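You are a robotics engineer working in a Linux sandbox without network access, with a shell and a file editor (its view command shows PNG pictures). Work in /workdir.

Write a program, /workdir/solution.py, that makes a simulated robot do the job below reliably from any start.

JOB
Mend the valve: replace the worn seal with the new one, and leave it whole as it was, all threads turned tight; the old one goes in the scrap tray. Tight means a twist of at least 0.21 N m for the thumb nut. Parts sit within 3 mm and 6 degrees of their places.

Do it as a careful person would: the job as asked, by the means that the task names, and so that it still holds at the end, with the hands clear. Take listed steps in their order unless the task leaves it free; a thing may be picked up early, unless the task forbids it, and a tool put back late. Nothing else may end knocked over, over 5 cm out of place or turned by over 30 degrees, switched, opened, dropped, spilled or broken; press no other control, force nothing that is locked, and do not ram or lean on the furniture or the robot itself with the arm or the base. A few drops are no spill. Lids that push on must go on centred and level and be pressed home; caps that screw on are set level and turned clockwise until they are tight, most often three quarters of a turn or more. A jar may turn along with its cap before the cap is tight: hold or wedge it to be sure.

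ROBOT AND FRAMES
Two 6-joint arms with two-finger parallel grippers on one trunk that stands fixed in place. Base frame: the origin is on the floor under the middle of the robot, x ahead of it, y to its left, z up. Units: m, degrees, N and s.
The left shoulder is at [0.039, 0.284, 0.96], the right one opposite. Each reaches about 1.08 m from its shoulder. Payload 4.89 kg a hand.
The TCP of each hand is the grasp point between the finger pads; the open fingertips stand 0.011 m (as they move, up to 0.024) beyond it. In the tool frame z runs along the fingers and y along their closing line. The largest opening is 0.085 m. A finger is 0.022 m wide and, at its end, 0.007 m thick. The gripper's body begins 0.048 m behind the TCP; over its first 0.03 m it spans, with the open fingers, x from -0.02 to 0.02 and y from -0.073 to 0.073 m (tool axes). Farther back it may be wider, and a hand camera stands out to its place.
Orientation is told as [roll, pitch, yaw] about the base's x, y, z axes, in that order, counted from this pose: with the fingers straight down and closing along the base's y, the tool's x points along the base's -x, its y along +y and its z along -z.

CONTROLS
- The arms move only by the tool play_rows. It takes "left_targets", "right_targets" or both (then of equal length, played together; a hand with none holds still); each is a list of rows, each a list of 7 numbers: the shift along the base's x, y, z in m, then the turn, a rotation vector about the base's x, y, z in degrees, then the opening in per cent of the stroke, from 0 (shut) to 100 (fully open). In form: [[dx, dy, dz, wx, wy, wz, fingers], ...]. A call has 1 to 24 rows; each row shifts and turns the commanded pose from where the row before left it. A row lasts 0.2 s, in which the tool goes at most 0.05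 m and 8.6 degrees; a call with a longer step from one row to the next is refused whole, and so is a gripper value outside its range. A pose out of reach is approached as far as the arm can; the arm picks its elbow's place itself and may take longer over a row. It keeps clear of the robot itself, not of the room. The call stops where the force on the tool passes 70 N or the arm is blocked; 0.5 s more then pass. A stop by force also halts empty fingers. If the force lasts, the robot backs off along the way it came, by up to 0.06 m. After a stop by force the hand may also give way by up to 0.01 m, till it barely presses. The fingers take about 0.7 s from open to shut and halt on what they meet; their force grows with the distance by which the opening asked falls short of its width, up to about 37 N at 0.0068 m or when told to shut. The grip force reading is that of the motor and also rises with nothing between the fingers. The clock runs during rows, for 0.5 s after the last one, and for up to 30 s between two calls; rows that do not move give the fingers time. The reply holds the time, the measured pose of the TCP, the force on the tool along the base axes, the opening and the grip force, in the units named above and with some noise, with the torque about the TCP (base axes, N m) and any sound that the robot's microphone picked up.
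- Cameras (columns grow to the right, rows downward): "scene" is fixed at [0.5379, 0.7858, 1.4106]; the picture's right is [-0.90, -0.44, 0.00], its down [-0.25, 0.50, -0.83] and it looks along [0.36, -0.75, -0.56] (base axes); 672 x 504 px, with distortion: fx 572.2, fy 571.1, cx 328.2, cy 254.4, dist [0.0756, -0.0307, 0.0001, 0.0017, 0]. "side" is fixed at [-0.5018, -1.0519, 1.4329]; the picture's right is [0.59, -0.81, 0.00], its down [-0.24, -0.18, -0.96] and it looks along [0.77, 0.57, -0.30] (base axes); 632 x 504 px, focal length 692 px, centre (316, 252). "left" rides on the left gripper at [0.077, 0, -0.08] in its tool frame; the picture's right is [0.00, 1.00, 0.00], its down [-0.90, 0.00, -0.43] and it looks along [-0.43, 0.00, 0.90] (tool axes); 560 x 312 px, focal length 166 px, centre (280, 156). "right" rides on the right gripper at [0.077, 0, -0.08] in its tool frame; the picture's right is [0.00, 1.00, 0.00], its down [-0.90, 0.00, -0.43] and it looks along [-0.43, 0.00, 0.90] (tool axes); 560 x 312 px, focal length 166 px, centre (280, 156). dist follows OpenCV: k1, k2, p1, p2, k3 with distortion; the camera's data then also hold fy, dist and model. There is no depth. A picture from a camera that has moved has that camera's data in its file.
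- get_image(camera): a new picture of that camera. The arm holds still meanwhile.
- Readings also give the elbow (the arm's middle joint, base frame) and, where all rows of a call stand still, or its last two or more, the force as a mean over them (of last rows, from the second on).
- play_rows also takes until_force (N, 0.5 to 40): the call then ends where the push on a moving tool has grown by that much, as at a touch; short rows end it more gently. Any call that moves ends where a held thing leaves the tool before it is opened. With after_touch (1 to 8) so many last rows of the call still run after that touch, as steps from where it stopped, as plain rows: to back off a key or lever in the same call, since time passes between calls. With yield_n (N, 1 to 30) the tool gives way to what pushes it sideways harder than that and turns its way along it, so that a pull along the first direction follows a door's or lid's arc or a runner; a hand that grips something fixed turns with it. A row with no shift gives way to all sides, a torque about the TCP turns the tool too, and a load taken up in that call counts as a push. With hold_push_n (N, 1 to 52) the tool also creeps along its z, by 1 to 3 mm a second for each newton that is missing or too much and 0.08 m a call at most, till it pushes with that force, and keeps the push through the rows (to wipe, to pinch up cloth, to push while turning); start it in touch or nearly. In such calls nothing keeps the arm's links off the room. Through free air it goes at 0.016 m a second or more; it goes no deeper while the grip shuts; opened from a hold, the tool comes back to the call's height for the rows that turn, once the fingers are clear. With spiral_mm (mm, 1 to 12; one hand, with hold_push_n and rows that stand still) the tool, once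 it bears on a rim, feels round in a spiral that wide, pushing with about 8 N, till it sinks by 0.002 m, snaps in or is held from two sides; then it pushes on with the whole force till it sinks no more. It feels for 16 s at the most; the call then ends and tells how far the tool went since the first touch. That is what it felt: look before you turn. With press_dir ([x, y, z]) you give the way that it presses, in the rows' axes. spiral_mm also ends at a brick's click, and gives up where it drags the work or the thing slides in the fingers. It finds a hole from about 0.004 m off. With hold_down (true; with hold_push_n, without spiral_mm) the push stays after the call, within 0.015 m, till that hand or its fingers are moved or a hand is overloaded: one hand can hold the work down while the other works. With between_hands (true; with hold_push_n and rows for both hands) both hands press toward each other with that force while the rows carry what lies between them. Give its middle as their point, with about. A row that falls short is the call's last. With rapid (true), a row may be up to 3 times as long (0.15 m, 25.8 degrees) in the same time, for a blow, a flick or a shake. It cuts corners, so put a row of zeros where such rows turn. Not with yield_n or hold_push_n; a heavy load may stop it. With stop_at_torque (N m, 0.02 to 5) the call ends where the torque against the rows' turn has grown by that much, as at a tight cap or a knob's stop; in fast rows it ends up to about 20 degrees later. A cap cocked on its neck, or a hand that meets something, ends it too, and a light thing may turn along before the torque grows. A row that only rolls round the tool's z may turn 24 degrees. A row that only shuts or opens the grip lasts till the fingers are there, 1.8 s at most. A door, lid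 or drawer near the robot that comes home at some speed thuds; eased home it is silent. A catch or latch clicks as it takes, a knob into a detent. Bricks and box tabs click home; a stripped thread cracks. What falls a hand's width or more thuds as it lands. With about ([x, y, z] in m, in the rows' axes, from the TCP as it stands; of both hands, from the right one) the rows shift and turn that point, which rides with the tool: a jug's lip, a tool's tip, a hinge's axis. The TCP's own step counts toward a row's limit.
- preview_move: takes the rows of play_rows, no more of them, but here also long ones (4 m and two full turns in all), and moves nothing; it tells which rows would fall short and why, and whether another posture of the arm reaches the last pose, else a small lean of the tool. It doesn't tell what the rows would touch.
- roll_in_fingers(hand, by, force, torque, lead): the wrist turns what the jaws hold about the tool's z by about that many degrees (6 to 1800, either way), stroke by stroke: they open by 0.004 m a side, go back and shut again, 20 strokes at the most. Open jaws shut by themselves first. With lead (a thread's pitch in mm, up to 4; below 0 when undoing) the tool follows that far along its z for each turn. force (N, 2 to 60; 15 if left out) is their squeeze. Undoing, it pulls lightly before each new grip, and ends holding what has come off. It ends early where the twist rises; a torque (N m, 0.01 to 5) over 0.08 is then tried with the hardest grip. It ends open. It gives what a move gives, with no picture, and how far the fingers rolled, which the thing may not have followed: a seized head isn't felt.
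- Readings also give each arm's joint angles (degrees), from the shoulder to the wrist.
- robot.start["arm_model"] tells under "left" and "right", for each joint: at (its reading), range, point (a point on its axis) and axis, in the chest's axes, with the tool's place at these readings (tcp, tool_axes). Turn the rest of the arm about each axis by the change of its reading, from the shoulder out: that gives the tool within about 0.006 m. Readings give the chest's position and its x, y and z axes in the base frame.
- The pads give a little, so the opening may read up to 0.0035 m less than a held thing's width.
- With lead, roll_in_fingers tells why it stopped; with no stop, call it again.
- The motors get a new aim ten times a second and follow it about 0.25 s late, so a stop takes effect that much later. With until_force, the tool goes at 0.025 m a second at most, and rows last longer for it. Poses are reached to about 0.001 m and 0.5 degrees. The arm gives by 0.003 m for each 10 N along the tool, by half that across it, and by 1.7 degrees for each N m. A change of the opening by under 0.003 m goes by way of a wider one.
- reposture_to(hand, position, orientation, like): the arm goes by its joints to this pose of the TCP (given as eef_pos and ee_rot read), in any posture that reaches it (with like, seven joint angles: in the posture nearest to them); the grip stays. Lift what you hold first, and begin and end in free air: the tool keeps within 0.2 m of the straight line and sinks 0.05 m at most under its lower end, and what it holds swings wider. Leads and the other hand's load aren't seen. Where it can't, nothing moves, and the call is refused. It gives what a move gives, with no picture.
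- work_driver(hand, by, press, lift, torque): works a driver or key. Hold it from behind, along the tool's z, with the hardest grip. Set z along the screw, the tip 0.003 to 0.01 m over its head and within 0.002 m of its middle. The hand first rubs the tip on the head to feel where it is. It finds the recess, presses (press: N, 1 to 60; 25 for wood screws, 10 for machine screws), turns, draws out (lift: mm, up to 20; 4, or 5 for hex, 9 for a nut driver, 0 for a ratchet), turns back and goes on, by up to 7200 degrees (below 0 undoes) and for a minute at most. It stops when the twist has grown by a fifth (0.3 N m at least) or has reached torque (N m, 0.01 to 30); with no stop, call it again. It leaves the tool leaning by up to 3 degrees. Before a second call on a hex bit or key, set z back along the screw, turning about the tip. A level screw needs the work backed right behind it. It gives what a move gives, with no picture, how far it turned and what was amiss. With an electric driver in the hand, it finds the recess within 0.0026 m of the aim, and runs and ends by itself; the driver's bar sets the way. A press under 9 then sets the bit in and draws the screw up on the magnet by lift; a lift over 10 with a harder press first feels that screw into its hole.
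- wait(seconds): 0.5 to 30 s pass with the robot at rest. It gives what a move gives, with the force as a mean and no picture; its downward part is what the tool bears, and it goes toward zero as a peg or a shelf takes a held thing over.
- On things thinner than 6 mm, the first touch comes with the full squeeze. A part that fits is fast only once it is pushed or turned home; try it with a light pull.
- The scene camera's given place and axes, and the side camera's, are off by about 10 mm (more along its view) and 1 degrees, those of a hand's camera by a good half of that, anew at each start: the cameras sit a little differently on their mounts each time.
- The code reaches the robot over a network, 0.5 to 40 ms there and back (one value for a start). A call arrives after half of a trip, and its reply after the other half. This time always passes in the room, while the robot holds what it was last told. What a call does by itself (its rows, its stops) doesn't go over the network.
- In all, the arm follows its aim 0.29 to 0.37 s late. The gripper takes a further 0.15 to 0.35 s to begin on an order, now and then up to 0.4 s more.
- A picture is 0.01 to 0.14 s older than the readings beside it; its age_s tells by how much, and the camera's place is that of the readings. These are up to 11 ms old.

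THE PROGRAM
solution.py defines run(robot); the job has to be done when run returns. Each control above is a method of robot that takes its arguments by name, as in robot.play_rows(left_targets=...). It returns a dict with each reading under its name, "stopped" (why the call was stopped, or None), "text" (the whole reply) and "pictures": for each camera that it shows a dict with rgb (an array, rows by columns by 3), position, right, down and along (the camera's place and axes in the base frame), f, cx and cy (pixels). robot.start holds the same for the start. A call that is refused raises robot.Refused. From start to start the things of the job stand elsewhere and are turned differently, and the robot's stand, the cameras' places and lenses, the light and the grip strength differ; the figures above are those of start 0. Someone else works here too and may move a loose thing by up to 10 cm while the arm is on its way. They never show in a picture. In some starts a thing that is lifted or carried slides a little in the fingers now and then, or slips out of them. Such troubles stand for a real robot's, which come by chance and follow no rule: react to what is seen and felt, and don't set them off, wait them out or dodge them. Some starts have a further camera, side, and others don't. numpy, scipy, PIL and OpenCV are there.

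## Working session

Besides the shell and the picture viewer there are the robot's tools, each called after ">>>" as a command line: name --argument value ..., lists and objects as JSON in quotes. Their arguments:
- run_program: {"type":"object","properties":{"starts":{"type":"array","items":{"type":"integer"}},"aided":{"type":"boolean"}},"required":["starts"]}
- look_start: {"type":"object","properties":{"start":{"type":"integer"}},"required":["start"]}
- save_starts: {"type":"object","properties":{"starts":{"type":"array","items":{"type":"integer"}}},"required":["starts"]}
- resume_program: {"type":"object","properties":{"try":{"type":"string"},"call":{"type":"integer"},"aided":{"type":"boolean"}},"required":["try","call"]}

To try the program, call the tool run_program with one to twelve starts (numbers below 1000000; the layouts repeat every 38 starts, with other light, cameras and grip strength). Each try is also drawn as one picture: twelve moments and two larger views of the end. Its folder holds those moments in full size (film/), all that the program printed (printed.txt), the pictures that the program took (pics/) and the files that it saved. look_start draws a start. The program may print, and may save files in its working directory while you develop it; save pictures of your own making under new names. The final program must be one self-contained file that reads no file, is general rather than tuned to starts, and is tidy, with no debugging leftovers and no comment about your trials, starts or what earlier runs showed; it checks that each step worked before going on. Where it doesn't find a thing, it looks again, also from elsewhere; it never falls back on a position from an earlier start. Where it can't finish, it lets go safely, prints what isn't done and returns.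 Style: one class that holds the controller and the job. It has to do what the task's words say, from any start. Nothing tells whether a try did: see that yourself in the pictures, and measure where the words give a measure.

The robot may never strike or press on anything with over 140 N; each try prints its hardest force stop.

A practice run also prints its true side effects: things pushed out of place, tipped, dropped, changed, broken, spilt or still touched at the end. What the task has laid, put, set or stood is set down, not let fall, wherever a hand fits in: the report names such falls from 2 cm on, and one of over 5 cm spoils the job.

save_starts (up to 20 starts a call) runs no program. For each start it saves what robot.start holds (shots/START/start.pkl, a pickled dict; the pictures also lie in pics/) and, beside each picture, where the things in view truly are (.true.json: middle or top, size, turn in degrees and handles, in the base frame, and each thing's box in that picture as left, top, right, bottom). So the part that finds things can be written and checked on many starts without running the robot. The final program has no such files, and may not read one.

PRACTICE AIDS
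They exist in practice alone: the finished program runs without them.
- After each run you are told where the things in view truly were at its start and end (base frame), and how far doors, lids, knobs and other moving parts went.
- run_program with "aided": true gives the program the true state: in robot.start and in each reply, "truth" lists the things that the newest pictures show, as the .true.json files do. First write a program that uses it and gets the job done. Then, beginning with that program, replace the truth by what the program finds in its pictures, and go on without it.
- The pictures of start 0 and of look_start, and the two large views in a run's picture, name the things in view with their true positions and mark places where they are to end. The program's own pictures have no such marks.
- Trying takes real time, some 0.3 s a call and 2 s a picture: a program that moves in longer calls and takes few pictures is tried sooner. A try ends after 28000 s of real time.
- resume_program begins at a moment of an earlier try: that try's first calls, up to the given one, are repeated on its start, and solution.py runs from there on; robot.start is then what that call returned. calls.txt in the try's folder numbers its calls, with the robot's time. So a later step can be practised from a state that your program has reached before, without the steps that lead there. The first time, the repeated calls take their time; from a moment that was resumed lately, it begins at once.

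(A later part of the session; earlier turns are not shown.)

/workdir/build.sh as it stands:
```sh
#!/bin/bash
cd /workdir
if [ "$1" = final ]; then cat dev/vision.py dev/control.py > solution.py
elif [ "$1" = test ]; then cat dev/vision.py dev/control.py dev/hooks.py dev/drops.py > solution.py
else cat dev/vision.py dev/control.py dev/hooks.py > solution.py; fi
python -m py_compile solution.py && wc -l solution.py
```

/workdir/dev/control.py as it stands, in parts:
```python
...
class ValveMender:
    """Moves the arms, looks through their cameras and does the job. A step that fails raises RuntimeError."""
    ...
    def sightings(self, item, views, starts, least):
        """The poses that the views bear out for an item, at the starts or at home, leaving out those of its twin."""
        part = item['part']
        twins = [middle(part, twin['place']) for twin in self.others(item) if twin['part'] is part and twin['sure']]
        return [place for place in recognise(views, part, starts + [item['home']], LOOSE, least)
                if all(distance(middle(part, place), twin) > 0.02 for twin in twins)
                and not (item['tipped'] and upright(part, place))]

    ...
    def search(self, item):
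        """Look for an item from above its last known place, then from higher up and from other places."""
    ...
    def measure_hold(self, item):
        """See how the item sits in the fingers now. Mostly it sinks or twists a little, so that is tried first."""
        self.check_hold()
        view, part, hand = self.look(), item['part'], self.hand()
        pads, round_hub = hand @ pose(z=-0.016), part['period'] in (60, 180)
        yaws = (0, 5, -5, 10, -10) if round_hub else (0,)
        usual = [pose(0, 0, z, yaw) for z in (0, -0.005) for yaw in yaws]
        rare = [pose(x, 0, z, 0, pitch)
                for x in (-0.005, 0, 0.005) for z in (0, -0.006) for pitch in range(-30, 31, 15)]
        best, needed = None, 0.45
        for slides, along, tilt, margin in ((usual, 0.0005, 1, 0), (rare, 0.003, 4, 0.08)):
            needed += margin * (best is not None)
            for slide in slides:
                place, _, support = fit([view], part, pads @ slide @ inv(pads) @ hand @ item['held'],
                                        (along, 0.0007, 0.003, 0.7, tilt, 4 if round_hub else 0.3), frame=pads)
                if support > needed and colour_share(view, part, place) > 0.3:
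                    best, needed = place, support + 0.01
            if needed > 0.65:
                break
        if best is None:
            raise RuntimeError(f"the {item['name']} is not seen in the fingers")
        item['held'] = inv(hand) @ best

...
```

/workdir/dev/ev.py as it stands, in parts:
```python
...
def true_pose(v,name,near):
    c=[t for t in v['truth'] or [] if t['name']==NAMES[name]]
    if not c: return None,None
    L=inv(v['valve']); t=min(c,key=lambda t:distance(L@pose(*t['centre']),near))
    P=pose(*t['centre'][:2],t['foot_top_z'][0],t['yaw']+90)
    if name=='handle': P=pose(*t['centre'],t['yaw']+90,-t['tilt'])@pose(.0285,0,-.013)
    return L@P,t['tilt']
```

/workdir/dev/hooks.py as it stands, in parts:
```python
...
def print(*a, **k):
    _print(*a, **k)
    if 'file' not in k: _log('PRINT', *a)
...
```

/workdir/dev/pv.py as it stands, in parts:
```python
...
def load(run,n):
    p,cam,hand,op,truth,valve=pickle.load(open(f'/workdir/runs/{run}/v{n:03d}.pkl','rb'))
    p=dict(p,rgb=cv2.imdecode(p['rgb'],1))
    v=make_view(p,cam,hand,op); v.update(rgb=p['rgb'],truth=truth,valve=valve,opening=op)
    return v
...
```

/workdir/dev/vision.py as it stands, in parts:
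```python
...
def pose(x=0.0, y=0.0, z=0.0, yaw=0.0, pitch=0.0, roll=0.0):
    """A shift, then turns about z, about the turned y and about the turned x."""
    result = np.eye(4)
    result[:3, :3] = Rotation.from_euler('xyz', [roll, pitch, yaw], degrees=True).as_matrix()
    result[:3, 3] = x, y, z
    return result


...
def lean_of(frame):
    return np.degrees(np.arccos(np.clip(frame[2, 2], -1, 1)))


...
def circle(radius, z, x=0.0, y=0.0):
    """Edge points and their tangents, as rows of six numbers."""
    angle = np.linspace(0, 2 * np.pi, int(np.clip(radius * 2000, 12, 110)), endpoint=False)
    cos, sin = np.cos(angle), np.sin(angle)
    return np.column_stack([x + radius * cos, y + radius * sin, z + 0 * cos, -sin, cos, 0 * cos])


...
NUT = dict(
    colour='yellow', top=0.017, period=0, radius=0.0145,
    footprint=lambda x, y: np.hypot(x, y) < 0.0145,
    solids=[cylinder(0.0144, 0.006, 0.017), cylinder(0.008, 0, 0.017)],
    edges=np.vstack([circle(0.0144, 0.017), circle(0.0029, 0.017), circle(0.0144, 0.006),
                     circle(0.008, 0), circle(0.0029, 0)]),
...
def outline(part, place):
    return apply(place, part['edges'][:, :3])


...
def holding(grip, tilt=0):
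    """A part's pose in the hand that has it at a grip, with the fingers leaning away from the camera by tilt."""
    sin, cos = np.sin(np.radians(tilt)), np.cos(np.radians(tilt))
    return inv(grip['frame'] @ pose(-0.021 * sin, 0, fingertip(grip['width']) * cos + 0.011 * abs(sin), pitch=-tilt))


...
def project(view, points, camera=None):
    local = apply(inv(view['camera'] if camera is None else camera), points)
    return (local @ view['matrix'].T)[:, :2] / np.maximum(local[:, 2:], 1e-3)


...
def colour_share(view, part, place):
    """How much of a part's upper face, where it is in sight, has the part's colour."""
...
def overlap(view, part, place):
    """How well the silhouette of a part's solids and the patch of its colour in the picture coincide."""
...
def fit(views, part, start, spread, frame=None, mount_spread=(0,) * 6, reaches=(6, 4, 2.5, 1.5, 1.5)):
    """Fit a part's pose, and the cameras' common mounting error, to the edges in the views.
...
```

```bash
cd /workdir && awk '$1>1028' runs/030_start20/log.txt | grep -E "note|PRINT|plan|DROP|RESULT|STOP" | cut -c1-200 | head -40; echo; for s in 3 10 32; do grep -B14 "PRINT Trouble" runs/030_start$s/log.txt | grep -E "note|PRINT|plan|measure|recognise|STOP" | cut -c1-190; echo; done
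```

```text
 1028.9  DROP right nut near [  -3.6 -141.7   41.3   -0.3    0.    -0.1]
 1056.6    note right nut   [  -3.5 -141.8 -100.     0.     0.     0. ] truth yaw 117 tilt 0 err [-0.1 -0.1 -0.2] snap
 1056.6   plan right nut  GOAL grasp [ -15.5 -141.8  -70.9   -0.   -35.     0. ] end [  0.  -80.   15.2   0.    0.    0. ] hand [-12.  -80.   44.3   0.  -35.    0. ]
 1065.1   note right nut   [  -3.7 -141.8 -100.     0.     0.    -0. ] truth yaw 117 tilt 0 err [-0.4 -0.1 -0.2] snap
 1083.3   play  3 {'until_force': 4} r [-20.3 -80.7  47.8   0.1 -54.5   0. ] F[-0.4, -0.6, 0.8] T[0.02, -0.05, -0.01] op 26.7/34 STOP stopped in row 3 (right hand): the force on the tool changed by as
 1084.5   play  3 {'until_force': 4} r [-20.5 -80.3  47.8   0.1 -54.5   0. ] F[0.9, 0.4, 0.9] T[0.0, -0.03, -0.02] op 26.7/34 STOP stopped in row 3 (right hand): the force on the tool changed by as mu
 1237.0  PRINT Trouble: the right nut is not to be seen.
 1363.1    note right nut   [ -0.1  75.9  -0.4 -84.2 -55.8 -87.5] truth yaw -0 tilt 0 err [-0.2 -4.3 -9.4] FREE
 1371.0  PRINT Trouble: the left hand does not get at the right nut.
 1537.2  PRINT Trouble: the right nut is not to be seen.
 1746.1  PRINT Trouble: the right nut is not to be seen.
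 1914.5  PRINT Trouble: the right nut is not to be seen.
 2060.2    note right nut   [ 6.8 90.4 -9.8 11.5 -3.5 -0.2] truth yaw -0 tilt 0 err [  6.7  10.2 -18.9] FREE
 2060.2   plan right nut  OTHER grasp [   9.4   92.    20.8  -15.4   -5.2 -118.8] end [  80.  200. -100.    0.    0.   30.] hand [ 80.  208.9 -70.5 -19.6 -19.6 -88.4]
 2267.1  PRINT Trouble: the right nut is not to be seen.
 2272.6  PRINT Trouble: the right hand does not get at the right nut.
 2485.7  PRINT Trouble: the right nut is not to be seen.
 2659.3  PRINT Trouble: the right nut is not to be seen.
 2791.6    note right nut   [ 7.  90.6 -9.8 11.5 -2.3  0.1] truth yaw -0 tilt 0 err [  6.9  10.4 -18.9] FREE
 2791.6   plan right nut  OTHER grasp [  10.3   92.2   20.7  -16.7   -4.5 -118.4] end [  80.  200. -100.    0.    0.   30.] hand [ 80.  208.9 -70.5 -19.6 -19.6 -88.4]
 2920.9     note right nut   [ 7.1 90.8 -9.7 13.2 -4.1  0.4] truth yaw -0 tilt 0 err [  7.   10.6 -18.8] FREE
 2937.7   play  3 {'until_force': 20} l [   8.3   93.9   21.8  -13.4   -3.6 -119.1] F[-3.6, 3.6, -0.2] T[-0.08, -0.1, -0.01] op 26.7/34 STOP stopped in row 3 (left hand): the force on the tool changed
 2937.7  PRINT Trouble: the right nut did not come away with the hand.
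 2937.7  RESULT right nut near False
 2937.7  PRINT time 2937.7 pictures 472

 1349.6   recognise yellow [ 2.4 85.3  4.4  2.6 -0.9 -0. ] {0: (0.8, 0.91), 1: (0.61, 0.85), 2: (0.6, 0.98)} n253 2.9s
 1361.3    recognise yellow [  -6.7 -162.1 -100.1    0.7   -0.6   -0.3] {0: (0.85, 0.97), 2: (0.61, 0.94), 1: (0.5, -1)} n44 1.0s
 1361.3    note right nut   [  -6.9 -162.3 -100.     0.     0.    -0.3] truth yaw 141 tilt 0 err [-0.5 -0.7 -0.2] snap
 1361.3  PRINT Trouble: the right nut is not where it should be.

 1526.2   measure_hold right nut held [-14.4  -0.1 -28.2   0.   50.3   0. ] [(0.69, 0.6), (0.69, -1), 2] truth centre [  4.9 -80.   49.3] yaw -21 tilt 15
 1529.7   play  3 {'until_force': 4} r [-12.9 -80.   49.9  -0.  -50.3  -0.1] F[0.8, 0.3, 1.1] T[-0.01, -0.03, -0.01] op 26.6/42 STOP stopped in row 3 (right hand): the force on the tool chan
 1547.7   play  3 {'hold_push_n': 6, 'press_dir': [0, 0, -1], 'spiral_mm': 3} r [ -3.9 -89.3  35.9  -1.8 -50.3  -3.9] F[1.3, -0.5, 0.6] T[-0.01, 0.01, 0.0] op 26.6/42 STOP stopped in row 3 (
 1550.3   measure_hold right nut held [-14.3  -0.1 -28.    0.1  50.    0. ] [(0.69, -1), (0.69, 0.48), 2] truth centre [  3.9 -79.   50.3] yaw -21 tilt 14
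 1553.8   play  3 {'until_force': 4} r [-11.3 -79.9  50.1  -0.2 -50.    0.1] F[0.9, -0.6, 1.1] T[0.02, 0.03, 0.0] op 26.6/41 STOP stopped in row 3 (right hand): the force on the tool changed
 1570.8   play  3 {'hold_push_n': 6, 'press_dir': [0, 0, -1], 'spiral_mm': 3} r [ -0.2 -74.5  35.9  -0.7 -50.5  -1. ] F[0.2, -0.5, 0.5] T[-0.02, -0.02, -0.01] op 26.6/42 STOP stopped in row 
 1572.5  PRINT Trouble: the right nut does not go into its place.

 1506.7   recognise yellow [ 1.9 85.   4.4  2.1 -0.9  0. ] {0: (0.88, 0.91), 2: (0.65, 0.97), 1: (0.64, 0.91)} n253 4.2s
 1520.4    recognise yellow [ -91.8 -179.5  -99.9   -0.1    0.1    0. ] {0: (0.89, 0.97), 2: (0.69, 0.93), 1: (0.59, 0.96)} n44 1.1s
 1520.4    note right nut   [ -91.8 -179.5 -100.     0.     0.     0. ] truth yaw -117 tilt 0 err [ 0.4  0.3 -0.4] snap
 1520.4  PRINT Trouble: the right nut is not where it should be.
```

```bash
cd /workdir && for s in 33 37 3 10 32 20; do echo "== $s"; awk '$1<1030 || FILENAME !~ /start20/' runs/030_start$s/log.txt | grep -E "DROP|note right nut" | awk '/DROP/{printf "\n"; next} {t="?"; for(i=1;i<=NF;i++) if($i=="tilt") t=$(i+1); printf "%s%s ", t, ($NF=="FREE"?"F":"")}'; echo; done
```

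```text
== 33
0 0 0 
180 180 90 90 0 0 0F 0F 
180 180 90 90 0 0 0F 0F 
180 180 90 90 0 0 0F 0F 
180 180 90 90 0 0 0F 0F 
0 0 0 0 0F 0F 
90 90 0 0 0F 0F 
90F 90 90 90F 90F 0 0 0F 0F 
40F 40F 0 0 0F 0F 
180 180 90 90 0 0 0F 
== 37
0 0 0 
180 180 90 90 0 0 0F 0F 
0 0 0F 0F 
90 90 0 0 0F 0F 
0 0 0 0 0F 0F 
180 180 90 90 0 0 0F 0F 
90 90 0 0 0F 0F 
180 180 90 90 0 0 0F 0F 
90 90 0 0 0F 0F 
90 90 0 0 0F 
== 3
0 0 0 
180 180 90 90 0 0 0F 0F 
0 0 0F 0F 
90 90 0 0 0F 0F 
0 0 0 0 0F 0F 
0 0 0F 0F 
0 0 0F 0F 
0 0 0F 0F 
0 0 0 0 0F 0F 
0 0 0 0 0F 
== 10
0 0 0 
180 180 90 90 0 0 0F 0F 
0 0 0F 0F 
0 0 0F 0F 
0 0 0 0 0F 0F 
90F 90F 90 90 0 0 0F 0F 
0 0 0F 0F 
180 180 90 90 0 0 0F 0F 
180 180 90 90 0 0 0F 0F 
0 0 0 0 0F 
== 32
0 0 0 
90 90 0 0 0F 0F 
0 0 0 0 0F 0F 
90 90 90 90 0 0 0F 0F 
0 0 0F 0F 
180F 180F 90 90 0 0 0F 0F 
90 90 180 180 90 90 0 0 0F 0F 
90 90 0 0 0F 0F 
0 0 0 0 0F 0F 
180 180 90 90 0 0 0F 
== 20
0 0 0 
0 0 0F 0F 
0 0 0F 0F 
0 0 0F 0F 
90 90 0 0 0F 0F 
0 0 0 0 0F 0F 
0 0 0F 0F 
90 90 0 0 0F 0F 
```

```bash
cd /workdir && for s in 33 37 3 10 32 20; do grep -E "measure_hold right nut" runs/030_start$s/log.txt | awk -v s=$s '{print s, $0}' ; done | sed 's/measure_hold right nut//; s/  */ /g' | python -c "
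import sys,re
for l in sys.stdin:
    m=re.search(r'held \[(.*?)\]',l); v=[float(x) for x in m.group(1).split()]
    if abs(v[4])>8: print(l.rstrip()[:200])
"
```

```text
33 1027.7 held [ -2. 0. -24.7 -3.9 14.2 -29.8] [(0.66, 0.85), (0.28, -1), 2] truth yaw 10 tilt 1 err [-1.5 -1. 1.1]
33 1539.3 held [ 2.3 0.1 -26. 8.4 -14.6 -59.6] [(0.67, 0.97), (0.66, 0.93), (0.66, -1), (0.66, -1), 32] truth centre [ 79.5 -201.7 -50.1] yaw 218 tilt 18
37 525.2 held [-14.2 -0.1 -27. -0. 51.9 -0. ] [(0.69, -1), (0.66, -1), (0.64, -1), (0.63, -1), 32] truth yaw -50 tilt 1 err [-6.2 -0.4 -0.4]
37 818.8 held [ -2.1 -0.2 -25.1 -3.8 14.4 -29.8] [(0.93, 0.93), (0.46, -1), 2] truth yaw 85 tilt 0 err [-0.2 -0.4 1.6]
3 677.4 held [ -2.4 -0. -29.1 -11.8 11.7 -89.4] [(0.82, 0.85), (0.82, -1), 2] truth yaw -159 tilt 1 err [ 0.2 -0. 0.3]
3 979.1 held [-14.3 -0.1 -28.4 0.1 49.5 0. ] [(0.71, -1), (0.7, 0.68), (0.7, -1), (0.65, -1), 32] truth yaw -138 tilt 0 err [-6.9 -0.6 -2.2]
3 998.0 held [ -7.7 -0.2 -32.6 0. 57.3 0. ] [(0.76, -0.04), (0.75, -0.03), (0.72, -0.03), (0.69, -0.01), 32] truth yaw -139 tilt 3 err [ 4.7 -0.2 -0.7]
3 1258.0 held [ -8. 0. -35. -0. 55.3 0. ] [(0.65, 0.59), (0.55, -1), (0.52, -1), (0.49, 0.79), 32] truth yaw -112 tilt 1 err [ 5.2 -0.1 -2.3]
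3 1320.9 held [ -8.1 -0.1 -35.5 -0.1 55.4 -0. ] [(0.7, -1), (0.66, -1), (0.64, -1), (0.64, -1), 32] truth yaw -112 tilt 10 err [ 7.8 -0.3 1.5]
3 1335.3 held [ -3.7 -0.1 -41.1 -0. 57.3 -0. ] [(0.63, 0.72), (0.54, -1), (0.51, -1), (0.51, -1), 32] truth yaw -112 tilt 8 err [14.2 -0.3 2.2]
3 1380.3 held [ -2.2 -0. -28.5 0.1 14.9 0. ] [(0.84, 0.85), (0.84, -1), 2] truth yaw 142 tilt 1 err [0.3 0.3 0.8]
10 663.7 held [ -2.4 -0.2 -29.1 -11.8 11.7 -89.4] [(0.84, 0.88), (0.83, -1), 2] truth yaw -54 tilt 0 err [ 0.4 0.9 -0.1]
10 1500.4 held [-14.4 -0.1 -28.5 0. 50.4 0. ] [(0.72, 0.67), (0.69, -1), (0.68, -1), (0.67, -1), 32] truth yaw -22 tilt 1 err [-8.1 0.1 -2.2]
10 1526.2 held [-14.4 -0.1 -28.2 0. 50.3 0. ] [(0.69, 0.6), (0.69, -1), 2] truth centre [ 4.9 -80. 49.3] yaw -21 tilt 15
10 1550.3 held [-14.3 -0.1 -28. 0.1 50. 0. ] [(0.69, -1), (0.69, 0.48), 2] truth centre [ 3.9 -79. 50.3] yaw -21 tilt 14
32 423.5 held [ -2.3 -0.1 -29. -11.4 11.5 -89.5] [(0.9, 0.9), (0.89, -1), 2] truth yaw -69 tilt 1 err [-0. -0.1 0.9]
32 1469.3 held [-15.2 -0. -28.2 -0.1 51.7 -0. ] [(0.64, -1), (0.63, 0.68), (0.56, -1), (0.55, -1), 32] truth yaw -56 tilt 0 err [-7.4 -0.2 -2.7]
32 1492.5 held [-24.4 -0. -33.3 -0.1 56. -0. ] [(0.62, 0.62), (0.6, -1), (0.59, -1), (0.57, -1), 32] truth yaw -69 tilt 9 err [ -6.3 0.3 -12.2]
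20 1077.5 held [-11.9 -0. -33.5 -0. 54.4 -0. ] [(0.65, 0.87), (0.61, 0.84), (0.61, -1), (0.58, -1), 32] truth yaw 113 tilt 1 err [-3.3 -0.6 -4.1]
```

```bash
cd /workdir && awk '$1>1270 && $1<1345' runs/030_start3/log.txt | grep -vE "recognise|LOOK" | cut -c1-170 | tail -32; echo ....; awk '$1>1465 && $1<1500' runs/030_start32/log.txt | grep -vE "recognise|LOOK" | cut -c1-170 | head -30
```

```text
 1305.7   play  3 {'until_force': 4} r [-24.4 -78.3  47.9   0.3 -55.2   0.1] F[-0.1, -0.5, 0.0] T[-0.02, 0.02, 0.03] op 26.9/48 STOP stopped in row 3 (right hand): the fo
 1306.5   play  1  r [-20.9 -80.5  50.4   0.9 -55.1   1.8] F[0.4, 0.3, 0.2] T[0.01, 0.0, 0.01] op 26.9/47  
 1307.9   play  3 {'until_force': 4} r [-20.8 -80.7  47.9   1.1 -55.4   2.3] F[0.7, 0.1, 0.8] T[-0.01, -0.03, 0.02] op 26.9/47 STOP stopped in row 3 (right hand): the for
 1309.1   play  3 {'until_force': 4} r [-20.9 -80.8  47.8   1.1 -55.4   2.3] F[-0.3, -0.5, 1.7] T[-0.01, -0.07, -0.03] op 26.9/47 STOP stopped in row 3 (right hand): the 
 1309.9   play  1  r [-27.  -80.5  49.7   0.1 -55.4   0.3] F[0.1, 0.4, -1.0] T[0.02, 0.05, -0.02] op 26.9/47  
 1311.3   play  3 {'until_force': 4} r [-26.8 -80.1  47.3   0.1 -55.   -0.4] F[0.1, 0.3, 0.1] T[0.01, 0.01, 0.0] op 26.9/46 STOP stopped in row 3 (right hand): the force 
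 1312.5   play  3 {'until_force': 4} r [-27.  -79.9  47.2  -0.4 -55.2   0. ] F[-1.0, 0.4, 1.8] T[-0.02, -0.03, 0.0] op 26.9/47 STOP stopped in row 3 (right hand): the for
 1313.3   play  1  r [-23.9 -83.4  49.5   0.4 -55.    0.2] F[-0.7, 0.4, -0.5] T[0.0, -0.01, -0.03] op 26.9/47  
 1314.6   play  3 {'until_force': 4} r [-23.9 -82.6  47.7  -0.1 -55.5  -0.2] F[-1.3, 0.4, 0.6] T[0.01, 0.01, -0.02] op 26.9/46 STOP stopped in row 3 (right hand): the for
 1315.8   play  3 {'until_force': 4} r [-23.9 -82.4  47.7  -0.1 -55.5  -0.2] F[0.3, 0.3, 1.2] T[-0.02, -0.02, 0.02] op 26.9/47 STOP stopped in row 3 (right hand): the for
 1316.6   play  1  r [-27.6 -78.5  49.8  -0.9 -55.   -2.2] F[-0.8, 0.1, -0.3] T[0.02, 0.01, 0.01] op 26.9/47  
 1318.0   play  3 {'until_force': 4} r [-27.4 -78.7  47.2  -1.3 -55.4  -1.9] F[0.0, 0.1, 0.2] T[0.01, -0.03, -0.01] op 26.9/47 STOP stopped in row 3 (right hand): the for
 1319.1   play  3 {'until_force': 4} r [-27.5 -78.7  47.2  -1.1 -55.4  -2.1] F[0.2, 0.0, 0.5] T[0.05, 0.01, 0.01] op 26.9/47 STOP stopped in row 3 (right hand): the force
 1320.1   play  2 {'until_force': 20} r [-27.6 -78.8  54.3  -1.1 -55.4  -2.1] F[-0.2, 1.3, 0.3] T[-0.01, 0.01, -0.02] op 26.9/46  
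 1320.9   play  1  r [-23.9 -80.9  63.7   0.2 -54.9  -0.3] F[1.0, -0.8, -0.6] T[0.01, 0.0, 0.01] op 26.9/47  
 1320.9   measure_hold right nut held [ -8.1  -0.1 -35.5  -0.1  55.4  -0. ] [(0.7, -1), (0.66, -1), (0.64, -1), (0.64, -1), 32] truth yaw -112 tilt 10 err [ 7.8 -0.3  1.5
 1322.2   play  1  r [-24.8 -78.8  53.3  -0.1 -55.6   0.3] F[-0.3, 0.8, -0.1] T[-0.01, -0.02, 0.01] op 26.9/47  
 1323.0   play  1  r [-25.  -80.1  52.1   0.1 -55.1   0.1] F[0.1, -0.7, -0.7] T[-0.01, 0.03, -0.01] op 26.9/47  
 1323.8   play  1  r [-24.9 -80.   52.9   0.1 -55.1   0.1] F[-0.5, 0.2, -1.3] T[0.05, 0.0, -0.03] op 26.9/47  
 1325.0   play  3 {'until_force': 4} r [-24.  -80.8  47.8   0.2 -55.8   0.1] F[0.3, -0.9, -0.4] T[0.01, 0.01, -0.01] op 26.9/47  
 1326.3   play  3 {'until_force': 4} r [-24.3 -79.3  47.5   0.3 -56.1   0. ] F[0.1, 0.3, 0.6] T[0.02, 0.03, 0.01] op 26.9/46 STOP stopped in row 3 (right hand): the force
 1333.3   play  3 {'hold_push_n': 6, 'press_dir': [0, 0, -1], 'spiral_mm': 3} r [-18.3 -79.9  41.9  -0.1 -55.7  -0.7] F[0.7, 0.5, 0.8] T[-0.06, 0.17, 0.01] op 26.9/47 STO
 1334.5   play  3 {'until_force': 20} r [-19.2 -79.3  53.9  -0.1 -56.   -0.7] F[0.0, 0.0, -0.5] T[-0.02, 0.01, -0.04] op 26.9/47  
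 1335.3   play  1  r [-23.8 -80.8  64.8   0.  -55.3  -0. ] F[0.3, 1.3, -0.5] T[0.03, 0.01, 0.01] op 26.9/47  
 1335.3   measure_hold right nut held [ -3.7  -0.1 -41.1  -0.   57.3  -0. ] [(0.63, 0.72), (0.54, -1), (0.51, -1), (0.51, -1), 32] truth yaw -112 tilt 8 err [14.2 -0.3  2
 1336.5   play  1  r [-32.4 -79.4  51.2   0.1 -57.4  -0.1] F[-0.2, 0.7, -1.0] T[0.03, -0.02, 0.03] op 26.9/47  
 1337.8   play  3 {'until_force': 4} r [-32.1 -80.7  45.5   0.1 -57.4  -0.1] F[0.4, -0.1, -1.0] T[0.0, 0.01, 0.02] op 26.9/46  
 1339.0   play  3 {'until_force': 4} r [-32.1 -79.1  41.6  -0.3 -57.1   0.1] F[-0.5, 0.1, -0.5] T[-0.02, -0.01, 0.0] op 26.9/46  
 1340.3   play  3 {'until_force': 4} r [-34.  -79.4  40.1  -0.1 -57.5  -0. ] F[-0.5, -0.8, -0.3] T[-0.01, 0.0, -0.01] op 26.9/47 STOP stopped in row 3 (right hand): the f
 1341.4   play  2 {'until_force': 4} r [-32.9 -79.1  40.4  -0.1 -57.8  -0. ] F[0.5, 0.0, -0.2] T[-0.01, -0.02, -0.02] op 26.9/47 STOP stopped in row 2 (right hand): the f
 1341.4   > release right nut
 1343.4    play  1  r [-33.8 -79.3  40.4   0.1 -57.5   0.2] F[-0.3, -0.4, 0.1] T[-0.02, -0.01, -0.01] op 67.1/0  ['heard: thud']
....
 1465.9   play  3 {'until_force': 20} r [ -13.2 -147.5  -59.    -0.   -34.8   -0.1] F[-0.1, 0.4, -0.6] T[-0.02, -0.01, 0.02] op 28.3/43  
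 1465.9  > insert right nut 
 1467.3   play  4  r [ -14.6 -146.8   75.2   -0.   -34.7   -0.1] F[-0.4, 0.6, -0.8] T[0.0, 0.01, 0.02] op 28.3/44  
 1468.4   play  2  r [-11.2 -80.1  77.   -0.4 -35.2  -0.1] F[0.3, 0.3, -0.1] T[0.01, -0.01, 0.01] op 28.3/43  
 1469.3   play  1  r [-11.2 -80.   66.5   0.2 -35.    0.2] F[0.2, -0.4, -0.1] T[-0.03, 0.0, -0.01] op 28.3/43  
 1469.3   measure_hold right nut held [-15.2  -0.  -28.2  -0.1  51.7  -0. ] [(0.64, -1), (0.63, 0.68), (0.56, -1), (0.55, -1), 32] truth yaw -56 tilt 0 err [-7.4 -0.2 -2.
 1471.1   play  3  r [-13.3 -80.4  56.    0.2 -51.8  -0.4] F[0.5, -0.2, 0.8] T[-0.02, 0.0, 0.01] op 28.3/44  
 1472.3   play  3 {'until_force': 4} r [-12.5 -80.   50.3  -0.3 -51.7   0.4] F[-0.8, 0.0, -0.1] T[0.02, 0.0, 0.03] op 28.3/44  
 1473.6   play  3 {'until_force': 4} r [-11.7 -80.9  49.6   0.1 -51.6   0.1] F[0.8, 0.4, 0.1] T[0.04, 0.0, -0.01] op 27.0/44 STOP stopped in row 3 (right hand): the force
 1489.9   play  3 {'hold_push_n': 6, 'press_dir': [0, 0, -1], 'spiral_mm': 3} r [ -0.6 -80.8  35.4  -1.1 -52.3  -2.2] F[0.3, 0.5, 0.6] T[-0.01, 0.01, -0.01] op 27.0/43 ST
 1491.6   play  5 {'until_force': 20} r [ -0.5 -80.8  56.9  -1.1 -52.2  -2.2] F[-0.4, 0.0, -1.3] T[0.0, 0.0, 0.03] op 27.0/44  
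 1492.5   play  1  r [-12.3 -80.4  66.    0.1 -51.5   0.1] F[-0.3, -0.1, -0.9] T[0.01, 0.0, 0.0] op 27.0/44  
 1492.5   measure_hold right nut held [-24.4  -0.  -33.3  -0.1  56.   -0. ] [(0.62, 0.62), (0.6, -1), (0.59, -1), (0.57, -1), 32] truth yaw -69 tilt 9 err [ -6.3   0.3 -1
 1494.0   play  1  r [-14.6 -80.   64.5   0.  -56.2   0. ] F[0.4, 0.5, -1.2] T[-0.01, 0.01, -0.02] op 27.0/44  
 1495.2   play  3 {'until_force': 4} r [-13.7 -79.5  60.2   0.  -56.2   0. ] F[0.0, -0.2, -0.8] T[0.01, 0.01, 0.01] op 27.0/44  
 1496.5   play  3 {'until_force': 4} r [-13.7 -80.6  54.8   0.  -56.2   0. ] F[0.5, -1.0, -0.5] T[0.0, -0.01, 0.04] op 27.0/44  
 1497.7   play  3 {'until_force': 4} r [-14.2 -79.5  50.5   0.4 -55.8  -0.1] F[-0.3, -0.2, -0.4] T[0.01, 0.01, 0.0] op 27.0/44  
 1498.6   play  1 {'until_force': 4} r [-13.4 -80.4  50.2  -0.2 -55.7   0.2] F[0.0, 0.4, -0.5] T[0.01, 0.01, -0.01] op 27.0/44  
 1498.6   > release right nut
```

```bash
cd /workdir && cat dev/ev.py | head -60; grep -B3 "measure_hold right nut held \[-1[0-9]\.\|measure_hold right nut held \[ -8\. " runs/030_start{37,3,10,32,20}/log.txt | grep LOOK | cut -c1-80
```

```text
# events of the v3 logs (runs >= 016), with the true pose in the valve frame
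import re
exec(open('/workdir/dev/pv.py').read().split("if __name__")[0])
NAMES = {'handle': 'valve handle', 'left nut': 'thumb nut', 'right nut': 'thumb nut', 'cover': 'valve cover', 'rotor': 'valve rotor', 'worn seal': 'worn seal', 'new seal': 'new seal'}
def parts(): return {'handle':HANDLE,'left nut':NUT,'right nut':NUT,'cover':COVER,'rotor':ROTOR,'worn seal':WORN_SEAL,'new seal':NEW_SEAL}
def T6(s):
    g=np.array(s.split(),float); g[:3]/=1000; return twist(g)
def events(pattern,kind):
    for f in sorted(glob.glob(f'/workdir/runs/{pattern}/log.txt')):
        n=0
        for l in open(f):
            m=re.search(r'LOOK (\d+)',l)
            if m: n=int(m.group(1))
            m=re.search(kind+r' (handle|left nut|right nut|cover|rotor|worn seal|new seal) +(?:held )?\[(.*?)\](.*)',l)
            if m: yield f.split('/')[-2],n,m.group(1),T6(m.group(2)),m.group(3)
def true_pose(v,name,near):
    c=[t for t in v['truth'] or [] if t['name']==NAMES[name]]
    if not c: return None,None
    L=inv(v['valve']); t=min(c,key=lambda t:distance(L@pose(*t['centre']),near))
    P=pose(*t['centre'][:2],t['foot_top_z'][0],t['yaw']+90)
    if name=='handle': P=pose(*t['centre'],t['yaw']+90,-t['tilt'])@pose(.0285,0,-.013)
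    return L@P,t['tilt']
runs/030_start37/log.txt-  525.2    LOOK 49
runs/030_start3/log.txt-  979.1    LOOK 88
runs/030_start3/log.txt- 1258.0    LOOK 114
runs/030_start10/log.txt- 1500.4    LOOK 134
runs/030_start10/log.txt- 1526.2    LOOK 135
runs/030_start10/log.txt- 1550.3    LOOK 136
runs/030_start32/log.txt- 1469.3    LOOK 137
runs/030_start20/log.txt- 1077.5    LOOK 99
```

```bash
cd /workdir && cat dev/pv.py | head -40; cat > dev/t66.py <<'EOF'
exec(open('/workdir/dev/ev.py').read())
np.set_printoptions(precision=1,suppress=True,linewidth=200)
def six(T): return np.r_[T[:3,3]*1000,Rotation.from_matrix(T[:3,:3]).as_rotvec(degrees=True)]
ims=[]
for run,n in (('030_start37',49),('030_start3',88),('030_start3',114),('030_start10',134),('030_start32',137),('030_start20',99)):
    v=load(run,n); held=holding(NUT['lies'][0]['grips'][0],35); place=v['hand']@held
    T,tilt=true_pose(v,'right nut',place)
    pads=v['hand']@pose(z=-.016)
    p,_,s=fit([v],NUT,place,(.0005,.0007,.003,.7,1,.3),frame=pads)
    print(run,'nominal err',(place-T)[:3,3]*1000,'fit err',(p-T)[:3,3]*1000,'support %.2f'%s,'share %.2f'%colour_share(v,NUT,p),'at truth %.2f'%colour_share(v,NUT,T),'overlap %.2f'%overlap(v,NUT,p))
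    u=project(v,T[:3,3][None]+[0,0,.01])[0].astype(int); k=4
    im=cv2.resize(((v['rgb'][u[1]-35:u[1]+35,u[0]-35:u[0]+35,::-1]/255)**.7*255).astype('uint8'),None,fx=k,fy=k,interpolation=cv2.INTER_CUBIC); im2=im.copy()
    for P,c in ((T,(0,255,0)),(p,(0,0,255))):
        for q in project(v,outline(NUT,P)): cv2.circle(im2,tuple(((q-u+35+.5)*k).astype(int).tolist()),1,c,-1)
    like=cv2.cvtColor(cv2.resize((v['likeness']['yellow'][u[1]-35:u[1]+35,u[0]-35:u[0]+35]*255).astype('uint8'),None,fx=k,fy=k),cv2.COLOR_GRAY2BGR)
    ims.append(np.vstack([im,im2,like]))
cv2.imwrite('/workdir/v1.png',np.hstack(ims))
EOF
python dev/t66.py
```

```text
import sys,pickle
sys.path.insert(0,'/workdir/dev')
exec(open('/workdir/dev/vt.py').read())
def load(run,n):
    p,cam,hand,op,truth,valve=pickle.load(open(f'/workdir/runs/{run}/v{n:03d}.pkl','rb'))
    p=dict(p,rgb=cv2.imdecode(p['rgb'],1))
    v=make_view(p,cam,hand,op); v.update(rgb=p['rgb'],truth=truth,valve=valve,opening=op)
    return v
def show(items,cols=2,sc=1.6,g=.75,out='/workdir/v1.png'):
    ims=[]
    for run,n in items:
        im=cv2.resize(((load(run,n)['rgb']/255.)**g*255).astype('uint8'),None,fx=sc,fy=sc,interpolation=cv2.INTER_CUBIC)
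        cv2.putText(im,f'{run} {n}',(4,14),0,0.5,(0,255,0),1); ims.append(im)
    sheet(ims,cols,(ims[0].shape[1],ims[0].shape[0]),out)
if __name__=='__main__':
    run=sys.argv[1]; show([(run,int(n)) for n in sys.argv[2:]])
030_start37 nominal err [ 1.7 -0.3  2.2] fit err [ 1.5 -0.3  2.3] support 0.55 share 0.12 at truth 0.16 overlap 0.56
030_start3 nominal err [ 0.6 -0.5  0.1] fit err [ 0.7 -0.6  0.3] support 0.73 share 0.01 at truth 0.04 overlap 0.60
030_start3 nominal err [ 3.  -0.2  1.6] fit err [ 3.2 -0.5  1.2] support 0.54 share 0.08 at truth -0.01 overlap 0.62
030_start10 nominal err [-0.6  0.2  0.2] fit err [-0.6  0.2  0.1] support 0.82 share 0.05 at truth 0.05 overlap 0.60
030_start32 nominal err [ 0.9 -0.2 -0. ] fit err [ 1.1 -0.1 -0.2] support 0.85 share 0.12 at truth 0.13 overlap 0.58
030_start20 nominal err [-0.7 -0.6  0.9] fit err [-0.9 -0.7  1.4] support 0.79 share 0.26 at truth 0.37 overlap 0.55
```

View /workdir/v1.png

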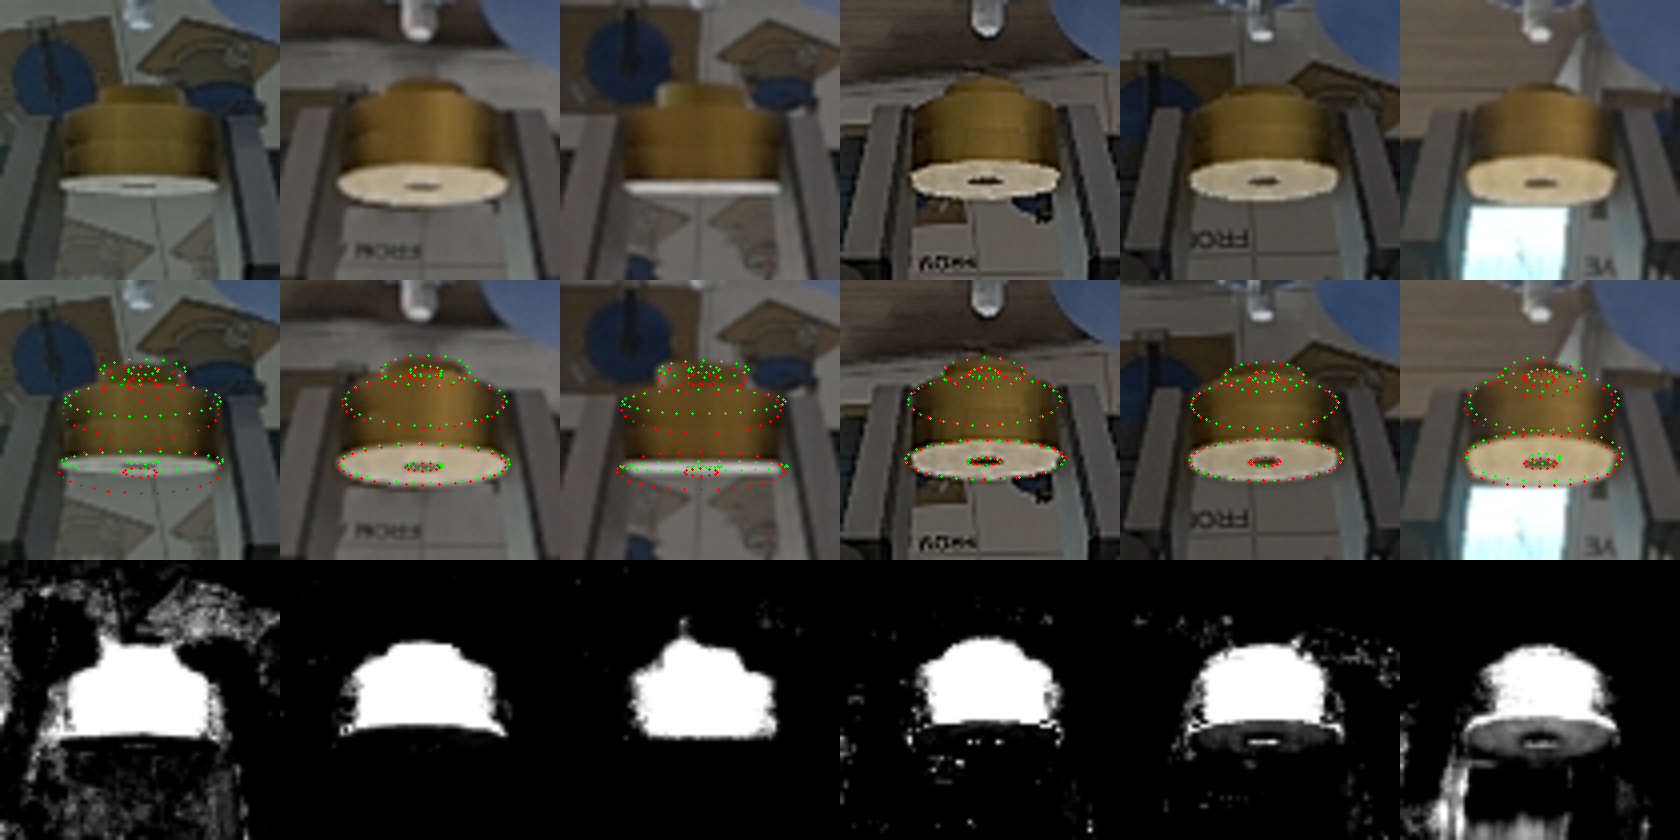

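```bash
cd /workdir; grep -H "measure_hold" runs/02[2-7]_*/log.txt | sed 's/runs.//; s/.log.txt://; s/measure_hold//; s/  */ /g' | python -c "
import sys,re,numpy as np
from scipy.spatial.transform import Rotation as R
import collections
c=collections.Counter()
for l in sys.stdin:
    m=re.search(r'held \[(.*?)\]',l); v=[float(x) for x in m.group(1).split()]
    lean=np.degrees(np.arccos(R.from_rotvec(v[3:],degrees=True).as_matrix()[2,2]))
    name=re.search(r'(handle|nut|cover|rotor|seal)',l).group(1)
    c[name,int(round(lean/10)*10)]+=1
    if lean>29: print('%.0f'%lean,l.rstrip()[:190])
print(sorted(c.items()))
"
```

```text
35 022_start26 465.8 worn seal held [ -8.7 -0.2 -32.7 -0.1 34.6 -0.1] [(0.77, 0.85), (0.77, -1), (0.75, -1), (0.57, -1), 10] truth yaw -0 tilt 1 err [-0.2 0.1 1.1]
35 022_start29 466.3 worn seal held [ -8.6 -0.1 -33.4 -0.2 35. -0.1] [(0.75, 0.9), (0.73, -1), (0.72, -1), (0.66, -1), 10] truth yaw -0 tilt 0 err [ 0.1 0. -0.1]
35 023_start1 856.6 handle held [ -6.1 0.1 -29.4 0.5 34.5 0.3] [(0.78, 0.99), (0.77, -1), 2] truth yaw -0 tilt 2 err [0.9 0.7 0.5]
35 023_start3 652.4 worn seal held [ -8.3 0. -33.1 -0. 35.3 -0.1] [(0.77, 0.89), (0.76, -1), (0.76, -1), (0.56, -1), 10] truth yaw -60 tilt 0 err [ 0.7 -0.4 -0.2]
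35 023_start6 641.8 worn seal held [ -8. -0.3 -33.6 -0.2 35.1 -0.1] [(0.78, -1), (0.77, 0.72), (0.77, -1), (0.53, -1), 10] truth yaw 180 tilt 0 err [-0.4 -0.3 0.3]
35 025_start41 560.5 worn seal held [ -7.5 -0. -33. 0.4 35.2 -0.4] [(0.79, 0.9), (0.79, -1), (0.79, -1), (0.56, -1), 10] truth yaw 0 tilt 1 err [-0.2 0.5 1.4]
35 025_start44 432.2 worn seal held [ -8.1 -0.4 -33. 0.1 35.2 -0.3] [(0.79, 0.89), (0.77, -1), (0.76, -1), (0.54, -1), 10] truth yaw 0 tilt 0 err [-0. -0.3 1.4]
35 025_start45 463.7 worn seal held [ -7.3 0.4 -33.6 -0.2 35. -3.5] [(0.74, 0.93), (0.72, 0.9), (0.7, 0.9), (0.62, -1), 10] truth yaw -5 tilt 1 err [-0.3 0.9 2.3]
36 026_start52 447.1 worn seal held [ -7.8 0.1 -32.5 -0.2 35.6 0.2] [(0.76, 0.93), (0.53, -1), (0.5, -1), (0.45, -1), 10] truth yaw -1 tilt 1 err [-0.3 0.5 1.5]
31 026_start54 1195.6 handle held [ 4.8 0.1 -34.6 0. -30.7 -0. ] [(0.66, 0.94), (0.63, 0.95), (0.53, 0.88), (0.51, -1), 32] truth centre [-24.9 1.2 55.6] yaw 0 tilt 27
35 026_start56 470.9 worn seal held [ -8.9 0. -33.2 -0. 35.3 0. ] [(0.77, 0.93), (0.76, -1), (0.72, -1), (0.68, -1), 10] truth yaw -0 tilt 0 err [ 0.5 -0.4 0.4]
35 026_start57 425.7 worn seal held [ -9.2 0.1 -33.9 0.3 34.8 3.5] [(0.75, 0.86), (0.69, -1), (0.68, 0.82), (0.63, -1), 10] truth yaw 5 tilt 1 err [0.2 0. 1.2]
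[(('cover', 0), 79), (('cover', 10), 1), (('cover', 20), 9), (('handle', 0), 98), (('handle', 10), 1), (('handle', 30), 2), (('nut', 0), 170), (('nut', 10), 1), (('rotor', 0), 76), (('rotor', 10), 5), (('rotor', 20), 10), (('seal', 0), 39), (('seal', 10), 15), (('seal', 20), 16), (('seal', 30), 8), (('seal', 40), 7)]
```

```bash
cd /workdir && python - <<'EOF'
p='dev/control.py'; s=open(p).read()
a="""                if support > needed and colour_share(view, part, place) > 0.3:
"""
b="""                if support > needed and (overlap if part is NUT else colour_share)(view, part, place) > 0.3:
"""
assert s.count(a)==1; open(p,'w').write(s.replace(a,b))
EOF
cat dev/vt.py | head -20; cat > dev/t67.py <<'EOF'
exec(open('/workdir/dev/ev.py').read())
exec(open('/workdir/dev/control.py').read())
np.set_printoptions(precision=1,suppress=True,linewidth=200)
def six(T): return np.r_[T[:3,3]*1000,Rotation.from_matrix(T[:3,:3]).as_rotvec(degrees=True)]
for run,n in (('030_start37',49),('030_start3',88),('030_start3',114),('030_start10',134),('030_start32',137),('030_start20',99)):
    v=load(run,n); tilt=round(lean_of(v['hand'])/5)*5
    m=ValveMender.__new__(ValveMender); m.check_hold=lambda:0; m.look=lambda:v; m.hand=lambda:v['hand']
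    item=dict(part=NUT,held=holding(NUT['lies'][0]['grips'][0],tilt),name='n')
    T,_=true_pose(v,'right nut',v['hand']@item['held']); before=(v['hand']@item['held']-T)[:3,3]*1000
    m.measure_hold(item); P=v['hand']@item['held']
    print(run,tilt,before,'->',(P-T)[:3,3]*1000,'lean %.1f'%lean_of(P))
EOF
python dev/t67.py
```

```text
import sys,pickle,json,glob,time
sys.path.insert(0,'/workdir/dev')
exec(open('/workdir/dev/vision.py').read())
np.set_printoptions(precision=2,suppress=True,linewidth=200)
CAM=np.eye(4)
def hand_from_cam(p):
    v=dict(camera=camera_of(p))
    M=np.eye(4); M[:3,:3]=Rotation.from_matrix(np.column_stack([[0,1,0],[.9025,0,.4306],[.4306,0,-.9025]])).as_matrix(); M[:3,3]=[-.077,0,.0802]
    return v['camera']@np.linalg.inv(M)
def lv(f,opening=None,mount=None):
    r=pickle.load(open(f,'rb')); p=list(r['pictures'].values())[0]
    if opening is None: opening=r['reading'][6] if 'reading' in r else 0.085
    v=make_view(p,camera_of(p),hand_from_cam(p),opening); v['rgb']=p['rgb']; v['truth']=r.get('truth')
    if mount is not None: v['camera']=v['camera']@mount
    return v
def draw(v,part,place,sc=3,pad=25,gripper=False):
    idx,tg,n,st=match_edges(v,part,place,v['camera'],1.5)
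    px=project(v,apply(place,part['edges'][idx,:3]))
    im=cv2.resize(((v['rgb']/255.)**.75*255).astype('uint8'),None,fx=sc,fy=sc,interpolation=cv2.INTER_CUBIC)
    for a,b,s in zip(px,tg,st):
030_start37 45 [-0.4 -0.3  0.8] -> [-0.3 -0.3  0.8] lean 0.7
030_start3 35 [ 0.6 -0.5  0.1] -> [ 0.7 -0.6  0.3] lean 0.6
030_start3 45 [ 0.9 -0.2  0.1] -> [ 4.2 -0.1 -1.2] lean 3.4
030_start10 35 [-0.6  0.2  0.2] -> [-0.6  0.2  0.1] lean 0.4
030_start32 35 [ 0.9 -0.2 -0. ] -> [ 1.1 -0.1 -0.2] lean 0.2
030_start20 35 [-0.7 -0.6  0.9] -> [-0.9 -0.7  1.4] lean 0.3
```

```bash
cd /workdir && sed -i 's/twin) > 0.02 for twin in twins/twin) > 0.027 for twin in twins/' dev/control.py && grep -n "0.027 for twin" dev/control.py && ./build.sh && mkdir -p dev_bak11 && cp dev/vision.py dev/control.py dev_bak11/; du -sh runs; df -h . | tail -1
```

```text
307:                if all(distance(middle(part, place), twin) > 0.027 for twin in twins)
1540 solution.py
4.7G	runs
/dev/vda        252G  6.4G   75G   8% /
```

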